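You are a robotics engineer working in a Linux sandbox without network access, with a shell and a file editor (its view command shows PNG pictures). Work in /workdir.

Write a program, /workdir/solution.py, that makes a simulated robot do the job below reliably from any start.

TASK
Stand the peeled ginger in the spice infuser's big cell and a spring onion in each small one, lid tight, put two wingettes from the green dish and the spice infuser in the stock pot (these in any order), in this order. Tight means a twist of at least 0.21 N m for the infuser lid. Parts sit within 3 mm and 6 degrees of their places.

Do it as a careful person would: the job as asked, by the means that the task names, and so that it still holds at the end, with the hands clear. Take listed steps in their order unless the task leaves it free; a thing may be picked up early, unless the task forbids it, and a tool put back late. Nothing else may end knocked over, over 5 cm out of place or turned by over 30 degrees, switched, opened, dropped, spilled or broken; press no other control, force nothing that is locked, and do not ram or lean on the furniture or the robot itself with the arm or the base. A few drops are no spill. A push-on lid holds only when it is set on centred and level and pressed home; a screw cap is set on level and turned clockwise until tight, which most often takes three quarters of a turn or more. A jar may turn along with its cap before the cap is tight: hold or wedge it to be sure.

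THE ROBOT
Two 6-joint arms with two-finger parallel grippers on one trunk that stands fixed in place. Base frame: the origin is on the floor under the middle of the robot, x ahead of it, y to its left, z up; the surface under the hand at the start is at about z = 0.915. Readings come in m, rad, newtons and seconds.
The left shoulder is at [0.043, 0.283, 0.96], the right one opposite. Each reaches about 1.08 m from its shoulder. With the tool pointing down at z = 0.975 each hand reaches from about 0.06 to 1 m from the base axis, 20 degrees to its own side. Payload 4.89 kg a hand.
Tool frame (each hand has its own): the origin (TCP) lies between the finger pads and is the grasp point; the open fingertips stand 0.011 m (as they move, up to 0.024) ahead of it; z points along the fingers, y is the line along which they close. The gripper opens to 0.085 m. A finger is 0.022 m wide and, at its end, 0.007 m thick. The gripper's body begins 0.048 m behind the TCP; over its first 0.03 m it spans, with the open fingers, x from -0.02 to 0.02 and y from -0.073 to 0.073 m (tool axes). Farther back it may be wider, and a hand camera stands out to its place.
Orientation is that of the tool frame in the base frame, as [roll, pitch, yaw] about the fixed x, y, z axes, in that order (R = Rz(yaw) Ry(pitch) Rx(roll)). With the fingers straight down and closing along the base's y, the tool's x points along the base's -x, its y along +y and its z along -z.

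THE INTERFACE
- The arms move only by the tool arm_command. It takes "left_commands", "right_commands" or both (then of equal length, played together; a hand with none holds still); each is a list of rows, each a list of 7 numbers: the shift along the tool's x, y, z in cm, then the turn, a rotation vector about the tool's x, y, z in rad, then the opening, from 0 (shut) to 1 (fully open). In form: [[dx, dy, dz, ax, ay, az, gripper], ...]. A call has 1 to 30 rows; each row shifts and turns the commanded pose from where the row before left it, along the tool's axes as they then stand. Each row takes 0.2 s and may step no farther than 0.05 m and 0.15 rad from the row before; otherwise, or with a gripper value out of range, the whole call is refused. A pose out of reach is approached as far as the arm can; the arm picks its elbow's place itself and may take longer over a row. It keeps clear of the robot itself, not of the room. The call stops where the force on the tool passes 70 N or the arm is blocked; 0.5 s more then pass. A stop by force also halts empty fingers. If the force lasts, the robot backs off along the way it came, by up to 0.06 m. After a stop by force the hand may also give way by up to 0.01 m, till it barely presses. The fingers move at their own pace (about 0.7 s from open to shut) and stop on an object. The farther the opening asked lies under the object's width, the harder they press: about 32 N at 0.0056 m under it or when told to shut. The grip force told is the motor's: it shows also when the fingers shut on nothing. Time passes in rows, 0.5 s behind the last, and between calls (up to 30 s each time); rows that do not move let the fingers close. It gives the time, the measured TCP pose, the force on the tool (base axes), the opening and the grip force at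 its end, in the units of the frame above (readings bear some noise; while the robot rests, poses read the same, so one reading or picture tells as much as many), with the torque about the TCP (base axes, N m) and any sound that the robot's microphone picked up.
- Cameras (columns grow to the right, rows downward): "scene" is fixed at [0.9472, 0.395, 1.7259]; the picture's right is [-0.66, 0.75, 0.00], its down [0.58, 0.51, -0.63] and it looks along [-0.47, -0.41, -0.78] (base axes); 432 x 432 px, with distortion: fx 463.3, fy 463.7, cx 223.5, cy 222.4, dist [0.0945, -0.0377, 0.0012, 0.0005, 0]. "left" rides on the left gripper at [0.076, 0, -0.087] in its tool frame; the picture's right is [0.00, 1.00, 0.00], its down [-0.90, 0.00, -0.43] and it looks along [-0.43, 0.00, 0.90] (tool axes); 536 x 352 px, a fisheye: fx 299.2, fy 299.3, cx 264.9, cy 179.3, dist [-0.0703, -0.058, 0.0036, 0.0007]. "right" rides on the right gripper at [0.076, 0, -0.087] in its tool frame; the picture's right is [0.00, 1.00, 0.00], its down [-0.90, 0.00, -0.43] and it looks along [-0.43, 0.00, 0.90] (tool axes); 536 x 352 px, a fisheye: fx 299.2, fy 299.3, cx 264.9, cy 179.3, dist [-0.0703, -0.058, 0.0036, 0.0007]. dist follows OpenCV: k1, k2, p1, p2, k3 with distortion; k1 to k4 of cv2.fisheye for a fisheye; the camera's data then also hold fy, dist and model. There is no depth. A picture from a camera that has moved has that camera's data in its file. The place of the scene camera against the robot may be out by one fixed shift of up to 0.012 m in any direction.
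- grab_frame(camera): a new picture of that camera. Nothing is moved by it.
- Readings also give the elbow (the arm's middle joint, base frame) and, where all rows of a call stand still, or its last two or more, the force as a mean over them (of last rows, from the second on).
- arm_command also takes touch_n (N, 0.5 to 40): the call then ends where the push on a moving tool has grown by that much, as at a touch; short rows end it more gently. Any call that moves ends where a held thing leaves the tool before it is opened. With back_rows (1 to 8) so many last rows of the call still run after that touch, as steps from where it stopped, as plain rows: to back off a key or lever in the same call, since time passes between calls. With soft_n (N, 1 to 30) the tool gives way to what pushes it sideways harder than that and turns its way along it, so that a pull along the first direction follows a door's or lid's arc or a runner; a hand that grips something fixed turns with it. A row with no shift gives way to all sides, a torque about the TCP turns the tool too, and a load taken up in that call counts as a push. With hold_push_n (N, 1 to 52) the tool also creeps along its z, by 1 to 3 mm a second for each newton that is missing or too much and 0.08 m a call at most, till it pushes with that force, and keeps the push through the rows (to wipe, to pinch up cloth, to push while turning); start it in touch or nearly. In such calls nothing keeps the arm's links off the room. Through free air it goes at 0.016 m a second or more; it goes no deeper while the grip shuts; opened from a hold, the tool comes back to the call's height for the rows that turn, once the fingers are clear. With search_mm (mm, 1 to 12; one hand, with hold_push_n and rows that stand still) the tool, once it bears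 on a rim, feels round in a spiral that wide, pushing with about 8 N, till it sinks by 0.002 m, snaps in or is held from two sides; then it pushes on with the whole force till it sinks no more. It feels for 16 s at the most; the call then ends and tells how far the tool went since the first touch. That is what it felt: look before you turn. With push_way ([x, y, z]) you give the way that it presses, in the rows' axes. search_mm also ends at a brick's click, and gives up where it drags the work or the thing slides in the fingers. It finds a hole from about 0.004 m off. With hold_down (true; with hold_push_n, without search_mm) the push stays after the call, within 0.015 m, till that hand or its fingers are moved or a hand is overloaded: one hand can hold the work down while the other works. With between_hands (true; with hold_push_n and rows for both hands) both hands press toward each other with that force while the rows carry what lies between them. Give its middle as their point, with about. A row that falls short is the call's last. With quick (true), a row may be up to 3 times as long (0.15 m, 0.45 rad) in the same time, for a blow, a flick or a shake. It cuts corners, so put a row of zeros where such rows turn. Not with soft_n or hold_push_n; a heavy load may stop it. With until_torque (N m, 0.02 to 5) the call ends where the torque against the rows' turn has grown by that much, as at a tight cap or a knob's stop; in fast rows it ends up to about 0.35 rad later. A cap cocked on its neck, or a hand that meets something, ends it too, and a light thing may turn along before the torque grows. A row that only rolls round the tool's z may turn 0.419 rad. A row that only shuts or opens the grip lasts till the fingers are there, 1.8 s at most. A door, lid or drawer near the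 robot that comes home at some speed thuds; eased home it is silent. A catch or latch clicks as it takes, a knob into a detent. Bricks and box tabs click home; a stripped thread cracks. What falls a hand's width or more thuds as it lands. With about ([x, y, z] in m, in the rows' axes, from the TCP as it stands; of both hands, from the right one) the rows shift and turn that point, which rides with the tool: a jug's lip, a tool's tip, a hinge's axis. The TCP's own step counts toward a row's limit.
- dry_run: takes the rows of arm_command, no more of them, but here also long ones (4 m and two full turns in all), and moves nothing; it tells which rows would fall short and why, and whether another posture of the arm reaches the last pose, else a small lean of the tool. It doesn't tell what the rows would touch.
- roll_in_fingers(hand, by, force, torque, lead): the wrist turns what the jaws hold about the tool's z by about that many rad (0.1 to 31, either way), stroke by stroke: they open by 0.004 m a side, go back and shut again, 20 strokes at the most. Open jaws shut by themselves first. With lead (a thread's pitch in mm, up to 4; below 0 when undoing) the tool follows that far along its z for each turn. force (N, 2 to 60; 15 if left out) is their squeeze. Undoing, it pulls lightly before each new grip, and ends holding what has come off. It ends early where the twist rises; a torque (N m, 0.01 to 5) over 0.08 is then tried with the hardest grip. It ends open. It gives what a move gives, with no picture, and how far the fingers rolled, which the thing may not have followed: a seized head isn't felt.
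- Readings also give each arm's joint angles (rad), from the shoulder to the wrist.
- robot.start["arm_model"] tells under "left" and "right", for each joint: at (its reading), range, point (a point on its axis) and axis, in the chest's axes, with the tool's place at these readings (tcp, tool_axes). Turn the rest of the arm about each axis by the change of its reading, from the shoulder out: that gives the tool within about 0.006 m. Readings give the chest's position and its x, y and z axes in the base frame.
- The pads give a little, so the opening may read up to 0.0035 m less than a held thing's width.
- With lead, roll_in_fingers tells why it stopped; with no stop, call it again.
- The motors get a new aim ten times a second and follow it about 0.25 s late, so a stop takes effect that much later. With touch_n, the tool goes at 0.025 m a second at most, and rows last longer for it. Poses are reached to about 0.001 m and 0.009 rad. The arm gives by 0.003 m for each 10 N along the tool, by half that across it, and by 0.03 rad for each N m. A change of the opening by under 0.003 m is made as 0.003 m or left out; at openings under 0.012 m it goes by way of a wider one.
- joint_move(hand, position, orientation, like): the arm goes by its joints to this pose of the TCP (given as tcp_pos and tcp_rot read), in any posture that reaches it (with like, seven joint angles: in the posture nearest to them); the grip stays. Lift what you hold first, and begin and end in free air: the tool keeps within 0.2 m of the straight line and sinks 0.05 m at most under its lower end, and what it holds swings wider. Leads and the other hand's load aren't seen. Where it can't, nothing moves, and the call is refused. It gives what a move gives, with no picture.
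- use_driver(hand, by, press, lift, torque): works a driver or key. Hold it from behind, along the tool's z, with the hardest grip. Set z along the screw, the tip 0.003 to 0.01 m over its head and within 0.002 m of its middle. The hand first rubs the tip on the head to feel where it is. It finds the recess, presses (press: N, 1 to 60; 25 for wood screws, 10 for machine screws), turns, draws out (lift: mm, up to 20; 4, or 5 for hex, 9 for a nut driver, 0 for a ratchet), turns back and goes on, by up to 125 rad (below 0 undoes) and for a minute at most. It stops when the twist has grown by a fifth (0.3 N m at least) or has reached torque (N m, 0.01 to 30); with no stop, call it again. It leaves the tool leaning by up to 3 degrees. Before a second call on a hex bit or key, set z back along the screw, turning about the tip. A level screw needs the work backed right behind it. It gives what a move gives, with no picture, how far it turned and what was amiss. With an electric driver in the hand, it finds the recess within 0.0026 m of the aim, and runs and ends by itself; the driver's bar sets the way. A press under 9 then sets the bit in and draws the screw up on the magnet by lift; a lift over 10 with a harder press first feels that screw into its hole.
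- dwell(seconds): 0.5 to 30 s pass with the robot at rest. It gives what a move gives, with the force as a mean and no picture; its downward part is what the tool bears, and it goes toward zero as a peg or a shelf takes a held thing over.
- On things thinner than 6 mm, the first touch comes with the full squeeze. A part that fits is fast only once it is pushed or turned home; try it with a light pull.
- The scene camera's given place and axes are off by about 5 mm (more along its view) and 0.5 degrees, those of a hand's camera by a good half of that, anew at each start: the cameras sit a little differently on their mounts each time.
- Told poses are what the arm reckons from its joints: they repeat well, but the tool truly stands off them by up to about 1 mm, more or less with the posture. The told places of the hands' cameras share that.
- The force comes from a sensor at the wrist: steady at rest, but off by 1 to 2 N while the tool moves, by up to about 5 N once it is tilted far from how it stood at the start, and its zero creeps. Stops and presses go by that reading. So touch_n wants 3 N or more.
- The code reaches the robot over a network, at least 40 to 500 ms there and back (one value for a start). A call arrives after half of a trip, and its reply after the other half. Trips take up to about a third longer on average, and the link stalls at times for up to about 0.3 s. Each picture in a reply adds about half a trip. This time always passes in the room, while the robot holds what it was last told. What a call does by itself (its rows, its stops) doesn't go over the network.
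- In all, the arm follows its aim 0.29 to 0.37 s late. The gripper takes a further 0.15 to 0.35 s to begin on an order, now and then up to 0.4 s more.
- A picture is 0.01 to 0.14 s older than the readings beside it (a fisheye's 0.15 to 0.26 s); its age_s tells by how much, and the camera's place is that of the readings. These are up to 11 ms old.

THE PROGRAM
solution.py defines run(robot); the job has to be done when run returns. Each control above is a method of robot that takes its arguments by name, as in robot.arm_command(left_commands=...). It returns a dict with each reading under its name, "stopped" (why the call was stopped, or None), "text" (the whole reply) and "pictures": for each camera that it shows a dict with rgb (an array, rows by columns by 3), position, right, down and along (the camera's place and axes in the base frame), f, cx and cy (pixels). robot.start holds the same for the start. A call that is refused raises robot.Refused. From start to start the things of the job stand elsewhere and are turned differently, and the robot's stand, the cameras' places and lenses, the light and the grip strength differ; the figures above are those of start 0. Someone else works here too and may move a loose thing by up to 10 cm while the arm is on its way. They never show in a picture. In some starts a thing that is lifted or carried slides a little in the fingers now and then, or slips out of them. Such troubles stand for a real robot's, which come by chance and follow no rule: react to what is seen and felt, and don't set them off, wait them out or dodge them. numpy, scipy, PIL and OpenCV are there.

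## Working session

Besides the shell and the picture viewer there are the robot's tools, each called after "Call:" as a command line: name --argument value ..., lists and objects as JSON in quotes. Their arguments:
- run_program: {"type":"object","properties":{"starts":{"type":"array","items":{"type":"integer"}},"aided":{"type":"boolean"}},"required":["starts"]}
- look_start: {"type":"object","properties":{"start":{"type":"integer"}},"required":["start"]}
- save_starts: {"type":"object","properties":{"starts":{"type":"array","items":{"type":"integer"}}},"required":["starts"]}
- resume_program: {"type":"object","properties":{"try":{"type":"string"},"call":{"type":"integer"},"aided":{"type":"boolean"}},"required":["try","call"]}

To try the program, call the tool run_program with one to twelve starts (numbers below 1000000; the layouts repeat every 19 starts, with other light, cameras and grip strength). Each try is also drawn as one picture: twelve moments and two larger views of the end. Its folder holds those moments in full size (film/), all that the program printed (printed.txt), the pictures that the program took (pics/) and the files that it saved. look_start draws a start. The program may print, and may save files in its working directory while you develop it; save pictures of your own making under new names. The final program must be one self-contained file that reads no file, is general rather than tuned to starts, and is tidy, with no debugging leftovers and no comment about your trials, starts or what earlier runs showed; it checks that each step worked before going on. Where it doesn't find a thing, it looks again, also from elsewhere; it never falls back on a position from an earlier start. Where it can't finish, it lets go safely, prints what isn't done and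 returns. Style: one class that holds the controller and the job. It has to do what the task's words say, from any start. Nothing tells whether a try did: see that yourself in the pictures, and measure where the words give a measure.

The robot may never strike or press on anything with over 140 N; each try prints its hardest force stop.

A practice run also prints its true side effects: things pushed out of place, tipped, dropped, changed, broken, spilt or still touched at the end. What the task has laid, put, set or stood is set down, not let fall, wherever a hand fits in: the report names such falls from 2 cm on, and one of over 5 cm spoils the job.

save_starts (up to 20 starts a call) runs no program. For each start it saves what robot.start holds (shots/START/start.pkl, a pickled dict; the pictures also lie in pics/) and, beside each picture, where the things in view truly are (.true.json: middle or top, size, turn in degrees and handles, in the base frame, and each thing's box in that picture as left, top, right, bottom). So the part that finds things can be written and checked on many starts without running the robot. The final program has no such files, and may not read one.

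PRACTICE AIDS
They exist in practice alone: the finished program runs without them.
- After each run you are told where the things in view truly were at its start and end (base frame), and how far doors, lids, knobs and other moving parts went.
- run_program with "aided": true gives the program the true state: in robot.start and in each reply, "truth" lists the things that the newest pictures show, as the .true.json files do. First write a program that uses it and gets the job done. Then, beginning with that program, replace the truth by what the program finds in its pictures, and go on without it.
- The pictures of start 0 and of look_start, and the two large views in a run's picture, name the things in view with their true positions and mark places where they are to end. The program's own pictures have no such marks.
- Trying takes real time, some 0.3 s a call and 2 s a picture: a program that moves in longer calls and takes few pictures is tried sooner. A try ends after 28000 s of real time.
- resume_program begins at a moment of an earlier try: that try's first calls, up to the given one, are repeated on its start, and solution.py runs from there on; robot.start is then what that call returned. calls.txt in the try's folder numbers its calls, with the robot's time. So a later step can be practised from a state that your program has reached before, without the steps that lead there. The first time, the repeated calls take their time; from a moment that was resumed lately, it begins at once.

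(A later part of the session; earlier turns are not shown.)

```bash
cd /workdir; sed -n '421,$p' dev/p3_job.py; cat dev/p4_dev.py; cat dev/mk.sh dev/log.sh
```

```text
        if -LID_RADIUS - 0.005 < inset(self.board, self.aim['left'].position) < 0.008:
            load = self.pick('left', self.set_down('left'))
        infuser = self.known('infuser')
        axes = tool_axes(self.azimuth('left', infuser.xy) + 2.6)
        self.go('left', at(infuser.xy, RIM + 0.009) - axes @ (load.foot + [0.05, 0, 0]), axes)
        view = self.look('left')
        foot = view.tool.position + view.tool.axes @ load.foot
        lid = find_lid([view], foot, 0.006, foot[2])
        infuser = self.spot(view, 'infuser', infuser.xy, 0.02)
        if lid is None or infuser is None:
            raise RuntimeError('the lid or the infuser is not where it should be')
        load.foot = (lid.foot - view.tool.position) @ view.tool.axes
        self.seat('left', at(infuser.xy, LID_LOOSE - 0.001) - axes @ load.foot, axes, 0.007)
        self.load['left'] = None
        self.forget(infuser)
        self.note(make_thing('closed infuser', infuser.foot, np.eye(3)))
        self.twist(5.2, 0.25, hold_push_n=10, until_torque=0.25)
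        self.rise('left', 10 * ARM_GIVE)
        self.let_go('left')
        self.twist(-5.2, 0.3)
        self.grip('left', 2 * KNOB_RADIUS)
        self.twist(4.4, 0.25, hold_push_n=12, until_torque=0.25)
        self.rise('left', 12 * ARM_GIVE)
        self.let_go('left')
        self.rise('left', 0.04)

    def view_closed(self, hand, yaw):
        """Where the closed infuser stands, seen from close above."""
        for _ in range(3):
            closed = self.known('closed infuser')
            self.aim[hand].opening = WIDE_OPEN
            self.go(hand, at(closed.xy + 0.01 * heading(yaw), closed.top + 0.055), tool_axes(yaw))
            seen = self.spot(self.look(hand), closed.kind, closed.xy, 0.02)
            if seen:
                return seen
            self.seek(hand, closed.kind, closed.xy)
        raise RuntimeError('the infuser does not stay in one place')

    def tighten(self):
        """Hold the infuser from the side and twist the lid by its skirt until it is tight."""
        closed = self.view_closed('left', -np.pi / 2)
        self.go('left', at(closed.xy + [0, 0.16], CRUISE + 0.05), self.aim['left'].axes)
        azimuth = 0.0
        for _ in range(20):
            axes = tool_axes(azimuth - np.pi / 2, 1.31 * heading(azimuth + np.pi / 2))
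            position = at(closed.xy, COUNTER + 0.033) - 0.005 * axes[:, 2]
            azimuth = posture('right', position, axes).azimuth
        self.aim['right'].opening = WIDE_OPEN
        self.go('right', position + [-0.03, -0.15, 0.16], tool_axes(azimuth - np.pi / 2))
        self.go('right', position + UP * 0.085, axes)
        if self.lower('right', position, axes, touch=7) > 0.003:
            raise RuntimeError('the right hand met something beside the infuser')
        self.grip('right', 2 * SHAPES['infuser'].radii[0])
        closed = self.view_closed('left', azimuth - np.pi / 2 + 0.4)
        axes = self.aim['left'].axes
        for _ in range(14):
            if self.lower('left', at(closed.xy, LID_TIGHT + 0.0195), axes, touch=6) > 0.003:
                raise RuntimeError('the left hand met something beside the lid')
            idle = self.reading['left_moment'][2]
            self.grip('left', 2 * LID_RADIUS)
            self.twist(0.7, 0.04, until_torque=TIGHT)
            self.twist(0.1, 0.03)
            borne = self.reading['left_moment'][2] - idle
            self.let_go('left', 0.02)
            if borne > TIGHT:
                break
        else:
            raise RuntimeError('the lid does not come tight')
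        print(f'The lid bears a twist of {borne:.2f} N m.')
        self.rise('left', 0.07)
        self.let_go('right', 0.03)
        self.park('left')
        self.rise('right', 0.1)
        self.go('right', position + [-0.03, -0.15, 0.16], tool_axes(azimuth - np.pi / 2))

    # ------------------------------------------------------------ the pot

    def view_pot(self):
        """The pot as it stands now, and a view into it."""
        for turn in (0.0, 0.0, 1.0, 1.0):
            pot = self.known('pot')
            view = self.look_at('right', at(pot.xy, POT_FLOOR), 0.41, turn)
            seen = find_pot(view, pot.xy, 0.12)
            if seen and gap(self.note(seen).xy, pot.xy) < 0.04:
                return view, seen
        raise RuntimeError('the pot is not to be seen')

    def lower_into_pot(self, option):
        """Carry the load over the rim and down until it rests. Returns its height over the floor."""
        bottom, hover, *_, top = option.positions
        self.go('right', top, option.axes)
        if self.move('right', (hover, option.axes, 0.005), touch_n=5):
            self.lower('right', bottom - UP * 0.005, option.axes, careful=0.06)
        self.check_load('right')
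        return self.tool('right').position[2] - bottom[2]

    def leave_pot(self, option):
        height = self.aim['right'].position[2]
        _, hover, *_, top = option.positions
        self.move('right', *[(place, option.axes, 0.012) for place in (hover, top) if place[2] > height])

    def stow_infuser(self):
        """Stand the infuser on the pot's floor, where the least meat lies."""
        view, pot = self.view_pot()
        heap, options = heap_in_pot(view, pot), []
        sole = np.vstack([circle(radius, count=16) for radius in (0.014, 0.022, 0.027)])
        for grasp in grasps(make_thing('closed infuser', np.zeros(3), np.eye(3))):
            options += pot_options(pot, load_of(grasp), grasp.axes, sole,
                                   lambda points: grasp.cost + 60 * np.sqrt(heap(points)).mean(1))
        option = self.choose('right', options)
        if option is None:
            raise RuntimeError('the pot is out of reach')
        closed = self.known('closed infuser') or self.seek('right', 'closed infuser', self.bench)
        self.pick('right', closed, lambda grasp: 1000 * abs(grasp.axes[2, 0] - option.axes[2, 0]))
        if self.lower_into_pot(option) > 0.004:
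            aim = self.aim['right']
            stir = np.vstack([circle(0.003, count=12), circle(0.005, count=12), np.zeros((4, 3))])
            self.play('right', [(aim.position + shift, aim.axes) for shift in stir], hold_push_n=5)
        if self.tool('right').position[2] > option.positions[0][2] + 0.008:
            raise RuntimeError('the infuser does not come down to the floor of the pot')
        self.let_go('right')
        self.leave_pot(option)
        self.note(make_thing('closed infuser', at(option.xy, POT_FLOOR), np.eye(3)))

    def stow_wingette(self):
        """Pass a wingette from the dish to the right hand by way of the board, and lay it in the pot."""
        pot = self.known('pot')
        loose = [thing for thing in self.things if thing.kind == 'wingette']
        wingette = min(loose, key=lambda thing: gap(thing.xy, self.bench), default=None)
        if wingette is None or inset(self.board, wingette.xy) < 0:
            self.park('right')
            self.pick('left', wingette or self.seek('left', 'wingette', self.dish.xy))
            azimuth = self.azimuth('right', self.board.xy)
            wingette = self.set_down('left', cost=lambda yaw: abs(wrap(yaw - azimuth, np.pi)))
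            self.park('left')
        view, pot = self.view_pot()
        heap, options = heap_in_pot(view, pot), []
        view = self.look_at('right', at(self.board.xy, BOARD), 0.26)
        self.balance('right', view, grid(self.board.xy, BOARD, 0.055, 0.005), BOARD_COLOUR)
        load = self.pick('right', wingette)
        sole = np.vstack([*(circle(np.multiply(SHAPES['wingette'].radii, k), count=12) for k in (0.5, 0.9)),
                          *product((-0.011, 0.011), (-0.026, 0.026), [0])])
        for yaw, lean in product(all_round(18), spots((0, 0), 0.36, 0.18)):
            axes = tool_axes(yaw, lean)
            tilt = np.hypot(*(axes @ load.axes)[:2, 2])
            options += pot_options(pot, load, axes, sole,
                                   lambda points: 4 * tilt + 14 * np.cbrt((heap(points) ** 3).mean(1)))
        for highest in (0.034, 0.038, 0.042, 0.046, 0.06):
            option = self.choose('right', options)
            if option is None:
                break
            if self.lower_into_pot(option) < highest:
                self.let_go('right')
                return self.leave_pot(option)
            self.leave_pot(option)
            options = [other for other in options if gap(other.bottom, option.bottom) > 0.02]
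        raise RuntimeError('there is no room for the wingette in the pot')

    # ------------------------------------------------------------ the whole job

    def free_hands(self):
        """After a failed step, set down what is still held and draw the hands back."""
        for hand in HANDS:
            load = self.load[hand]
            if load and self.holds(hand, load.width):
                self.rise(hand, 0.03)
                self.set_down(hand)
            else:
                self.let_go(hand)
                self.rise(hand, max(CRUISE - self.aim[hand].position[2], 0))

    def attempt(self, step):
        for _ in range(5):
            try:
                step()
                return True
            except (RuntimeError, self.robot.Refused) as trouble:
                print(f'Trying again: {trouble}.')
            try:
                self.free_hands()
            except (RuntimeError, self.robot.Refused) as trouble:
                print(f'While freeing the hands: {trouble}.')
        return False

    def run(self):
        steps = [('finding the things', self.survey),
                 ('checking the cameras', self.check_cameras),
                 ('bringing the infuser', self.bring_infuser),
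                 ('filling the infuser', self.fill_infuser),
                 ('putting the lid on', self.put_lid_on),
                 ('tightening the lid', self.tighten),
                 ('putting the infuser in the pot', self.stow_infuser),
                 ('putting the first wingette in the pot', self.stow_wingette),
                 ('putting the second wingette in the pot', self.stow_wingette),
                 ('drawing the hands back', lambda: self.park('right'))]
        for done, (_, step) in enumerate(steps):
            if not self.attempt(step):
                print('Not done:', ', '.join(name for name, _ in steps[done:]))
                return


def run(robot):
    Cook(robot).run()


import pickle, time, traceback, inspect
np.set_printoptions(precision=4, suppress=True, linewidth=200, legacy='1.25')
class Rec:
    def __init__(s, robot):
        s.r = robot; s.start = robot.start; s.Refused = robot.Refused; s.truth = robot.start.get('truth'); s.n = 0
    def __getattr__(s, name):
        def call(**kw):
            r = getattr(s.r, name)(**kw); s.n += 1
            if r.get('truth'): s.truth = r['truth']
            if name == 'grab_frame': s.pic = r['pictures'][kw['camera']]
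            extra = [l for l in r['text'].split('\n') if l and not l.startswith(('left', 'right', 'chest', 'time', 'stopped in'))] if name != 'grab_frame' else []
            if extra: print('     TEXT', s.n, extra)
            return r
        return call
class Dev(Cook):
    shots = []; states = {}
    def say(s, *a): print(f'[{s.robot.n} {s.reading["time"]:.0f}s]', *a)
    def true(s, thing):
        name = {'ginger': 'peeled ginger piece', 'onion': 'spring onion piece', 'lid': 'infuser lid', 'infuser': 'spice infuser', 'closed infuser': 'spice infuser', 'wingette': 'wingette', 'pot': 'stock pot'}[thing.kind]
        T = [t for t in s.robot.truth or [] if t['name'] == name and 'centre' in t]
        if not T: return ''
        t = min(T, key=lambda t: gap(t['centre'], thing.xy))
        return f"err {np.round((thing.xy - t['centre'][:2]) * 1000, 1)} true z {t['centre'][2]} yaw {t.get('yaw')} tilt {t.get('tilt')}"
    def look(s, camera):
        v = super().look(camera)
        s.shots.append(dict(pic=s.robot.pic, tool=v.tool and vars(v.tool), mount=s.tuning[camera].mount.copy(), cast=s.tuning[camera].cast.copy(), truth=s.robot.truth, cam=camera, n=s.robot.n,
            load=s.load.get(camera) and dict(vars(s.load[camera])), tag='/'.join(f.function for f in inspect.stack()[1:7] if f.function not in ('look_at', 'attempt', 'run', '<lambda>', 'inner'))))
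        return v
    def spot(s, view, kind, near, half):
        t = super().spot(view, kind, near, half)
        s.say('  spot', kind, t and (t.xy, 'yaw', round(np.degrees(t.yaw)), 'tilt', round(t.tilt, 2), {k: round(float(getattr(t, k)), 4) for k in ('rim', 'dividers', 'score', 'misfit') if hasattr(t, k)}, s.true(t)))
        if kind == 'infuser' and t and not s.load['left']: print('        cells', [(lambda r: r and (round(r.off * 1000, 1), round(np.degrees(r.turn)), round(float(r.score), 2)))(cell_content(view, t, c)) for c in CELLS])
        return t
    def play(s, hand, poses, **o):
        try: return super().play(hand, poses, **o)
        finally:
            r = s.reading
            if o or r['stopped'] or len(poses) == 1:
                s.say('    ', hand, [f.function for f in inspect.stack()[1:3]], len(poses), o, 'off', np.round((s.tool(hand).position - poses[-1][0]) * 1000, 1), 'z', r[hand + '_tcp_pos'][2], 'F', r[hand + '_force'], 'Mz', r[hand + '_moment'][2], 'w', r[hand + '_grip_width'], r[hand + '_grasp_force'], (r['stopped'] or '')[10:75])
            elif np.linalg.norm(s.tool(hand).position - poses[-1][0]) > 0.003: s.say('   SHORT', hand, s.tool(hand).position, poses[-1][0])
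    def choose(s, hand, options, ignore=None):
        t = time.process_time(); o = super().choose(hand, options, ignore); f = inspect.stack()[1].function
        if f != 'look_at' or o is None: s.say('  choose', f, hand, o and (o.positions[0], yaw_and_lean(o.axes), 'cost', round(o.cost, 2), 'gap', round(clearances(hand, o.balls, o.positions[0], o.axes, [x for x in s.things if x is not ignore]).min(), 4)), f'{time.process_time() - t:.1f}s')
        return o
    def calibrate(s, hand):
        super().calibrate(hand); s.say('mount', hand, s.tuning[hand].mount * 1000, 'cast', s.tuning[hand].cast, [(t.kind, t.xy) for t in s.things], s.board.xy, s.dish.xy, s.bench)
    def seat(s, hand, position, axes, depth):
        s.say('  seat foot', s.load[hand].foot * 1000); super().seat(hand, position, axes, depth)
    def attempt(s, step):
        s.say('STEP', step.__name__)
        s.states[s.robot.n] = pickle.dumps({k: v for k, v in vars(s).items() if k not in ('robot', 'reading')})
        return super().attempt(step)
def run(robot):
    d = Dev(Rec(robot))
    try: d.run()
    except Exception: print(traceback.format_exc())
    pickle.dump(d.shots, open('shots.pkl', 'wb')); pickle.dump(d.states, open('states.pkl', 'wb'))
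#!/bin/bash
cd /workdir
if [ "$1" = final ]; then cat dev/p1_head.py dev/p2_vision.py dev/p3_job.py > solution.py; else cat dev/p1_head.py dev/p2_vision.py dev/p3_job.py dev/p4_dev.py $2 > solution.py; fi
python3 -c "import ast;ast.parse(open('solution.py').read())" && python3 -m pyflakes solution.py 2>/dev/null; wc -l solution.py
#!/bin/bash
sed -n "$2p" /workdir/runs/$1/printed.txt | sed "s/the force on the tool changed by as much as.*/TOUCH/; s/array//g; s/'//g; s/(left hand)://; s/(right hand)://; s/  */ /g; s/move, //" | cut -c1-200
```

```bash
cd /workdir; ls runs/015_start27; for s in 27 28; do echo == $s; grep -n "Trying\|While\|STEP\|bears\|mount" runs/015_start$s/printed.txt | cut -c1-260; done; cat dev/lib.py; cat dev/ed.py
```

```text
calls.txt
film
film.png
pics
printed.txt
shots.pkl
solution.py
states.pkl
== 27
1:[0 0s] STEP survey
2:[19 26s] STEP check_cameras
3:[28 45s] mount right [-0.4783  1.5544  2.7469  0.9724  4.3476 -3.8522] cast [ 0.2678 -0.1264] [('pot', array([ 0.777 , -0.2694])), ('canister', array([0.8796, 0.0323]))] [0.659 0.126] [0.8236 0.1643] [0.467 0.   ]
4:[39 67s] mount left [ 0.4697 -1.5937 -3.5482 -4.7352 -1.3974  6.1423] cast [ 0.076  -0.0092] [('pot', array([ 0.7806, -0.2663])), ('canister', array([0.8796, 0.0323]))] [0.659 0.126] [0.8236 0.1643] [0.467 0.   ]
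5:[39 67s] STEP bring_infuser
21:[53 103s] STEP fill_infuser
70:[101 220s] STEP put_lid_on
86:[117 266s] STEP tighten
93:[129 300s]      left ['twist', 'tighten'] 18 {'until_torque': 0.33} off [-0.4 -0.1  0.4] z 0.9858 F [-0.8, 2.7, -0.4] Mz -0.28 w 0.0608 26.2  row 9 (left hand): the torque grew by the amount asked; the comm
95:The lid bears a twist of 0.37 N m.
97:[136 317s] STEP stow_infuser
106:Trying again: the infuser does not come down to the floor of the pot.
120:Trying again: the infuser does not come down to the floor of the pot.
137:Trying again: the infuser does not come down to the floor of the pot.
152:[206 543s] STEP stow_wingette
171:Trying again: the right hand cannot get at the wingette.
192:Trying again: the wingette does not stay in one place.
205:Trying again: the right hand cannot get at the wingette.
217:Trying again: the right hand cannot get at the wingette.
239:Trying again: the wingette does not stay in one place.
== 28
1:[0 0s] STEP survey
2:[4 8s] STEP check_cameras
3:[13 28s] mount right [-2.277  -0.0622 -2.0959  1.2625  1.7772 -0.0245] cast [ 0.0831 -0.0582] [('pot', array([ 0.8667, -0.2108])), ('canister', array([0.9845, 0.0765]))] [0.765 0.178] [0.9125 0.2205] [0.5567 0.    ]
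4:[24 55s] mount left [  3.6842  -1.7873 -10.322    2.9592  -0.0405   1.4959] cast [ 0.1104 -0.0533] [('pot', array([ 0.8736, -0.2095])), ('canister', array([0.9845, 0.0765]))] [0.765 0.178] [0.9125 0.2205] [0.5567 0.    ]
5:[24 55s] STEP bring_infuser
20:[36 85s] STEP fill_infuser
67:[82 202s] STEP put_lid_on
83:[98 248s] STEP tighten
90:[110 283s]      left ['twist', 'tighten'] 18 {'until_torque': 0.33} off [-0.1  0.   0.1] z 0.9854 F [-0.1, 0.5, 0.6] Mz -0.2 w 0.0609 39.7  row 7 (left hand): the torque grew by the amount asked; the comm
92:The lid bears a twist of 0.37 N m.
94:[117 300s] STEP stow_infuser
103:Trying again: the infuser does not come down to the floor of the pot.
109:While freeing the hands: stopped in row 20 (right hand): the held thing left the tool; the commanded pose is now the measured one.
110:Trying again: the closed infuser slipped out of the fingers.
122:Trying again: the right hand cannot get at the closed infuser.
129:Trying again: the right hand cannot get at the closed infuser.
137:Trying again: the right hand cannot get at the closed infuser.
import pickle, sys, glob, os
import numpy as np, cv2
np.set_printoptions(precision=4, suppress=True, linewidth=200, legacy='1.25')
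src = ''.join(open(f'/workdir/dev/{p}').read() for p in ('p1_head.py', 'p2_vision.py', 'p3_job.py'))
exec(compile(src, 'sol', 'exec'), globals())
def shots(run): return pickle.load(open(f'/workdir/runs/{run}/shots.pkl', 'rb'))
def shot(run, n): return next(s for s in shots(run) if s['n'] == n)
def V(s): return make_view(s['pic'], Record(mount=s['mount'], cast=s['cast']), s['tool'] and Record(**s['tool']))
def rgb(s): return np.asarray(s['pic']['rgb'], np.uint8).copy()
def sheet(out, ims, cols, scale=1.0, labels=None):
    ims = [cv2.resize(i, None, fx=scale, fy=scale, interpolation=cv2.INTER_AREA if scale < 1 else cv2.INTER_CUBIC) for i in ims]
    h = max(i.shape[0] for i in ims); w = max(i.shape[1] for i in ims); rows = -(-len(ims) // cols)
    S = np.zeros((rows * h, cols * w, 3), np.uint8)
    for k, i in enumerate(ims):
        if i.ndim == 2: i = np.dstack([i] * 3)
        i = np.ascontiguousarray(i)
        if labels: cv2.putText(i, str(labels[k]), (3, 14), 0, 0.45, (255, 255, 0), 1)
        S[k // cols * h:k // cols * h + i.shape[0], k % cols * w:k % cols * w + i.shape[1]] = i
    cv2.imwrite(out, S[..., ::-1])
def true(s, name): return [t for t in s['truth'] or [] if t['name'] == name and 'centre' in t]
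import re
class F:
    def __init__(s,n): s.p='/workdir/dev/'+{1:'p1_head.py',2:'p2_vision.py',3:'p3_job.py',4:'p4_dev.py'}[n]; s.s=open(s.p).read()
    def __enter__(s): return s
    def __exit__(s,t,*a):
        if t is None: open(s.p,'w').write(s.s)
    def rep(s,a,b,n=1):
        assert s.s.count(a)==n,(s.s.count(a),a); s.s=s.s.replace(a,b)
    def fn(s,name,new):
        m=re.search(r'^def '+name+r'\(.*?(?=^\n\n(def |# ---|class |\Z))',s.s,re.S|re.M)
        s.s=s.s[:m.start()]+(new.strip('\n')+'\n' if new else '')+s.s[m.end()+(0 if new else 2):]
    def me(s,name,new):
        m=re.search(r'^    def '+name+r'\(self.*?(?=^\n(    def |    # ---|\ndef ))',s.s,re.S|re.M)
        s.s=s.s[:m.start()]+(new.strip('\n')+'\n' if new else '')+s.s[m.end()+(0 if new else 1):]
```

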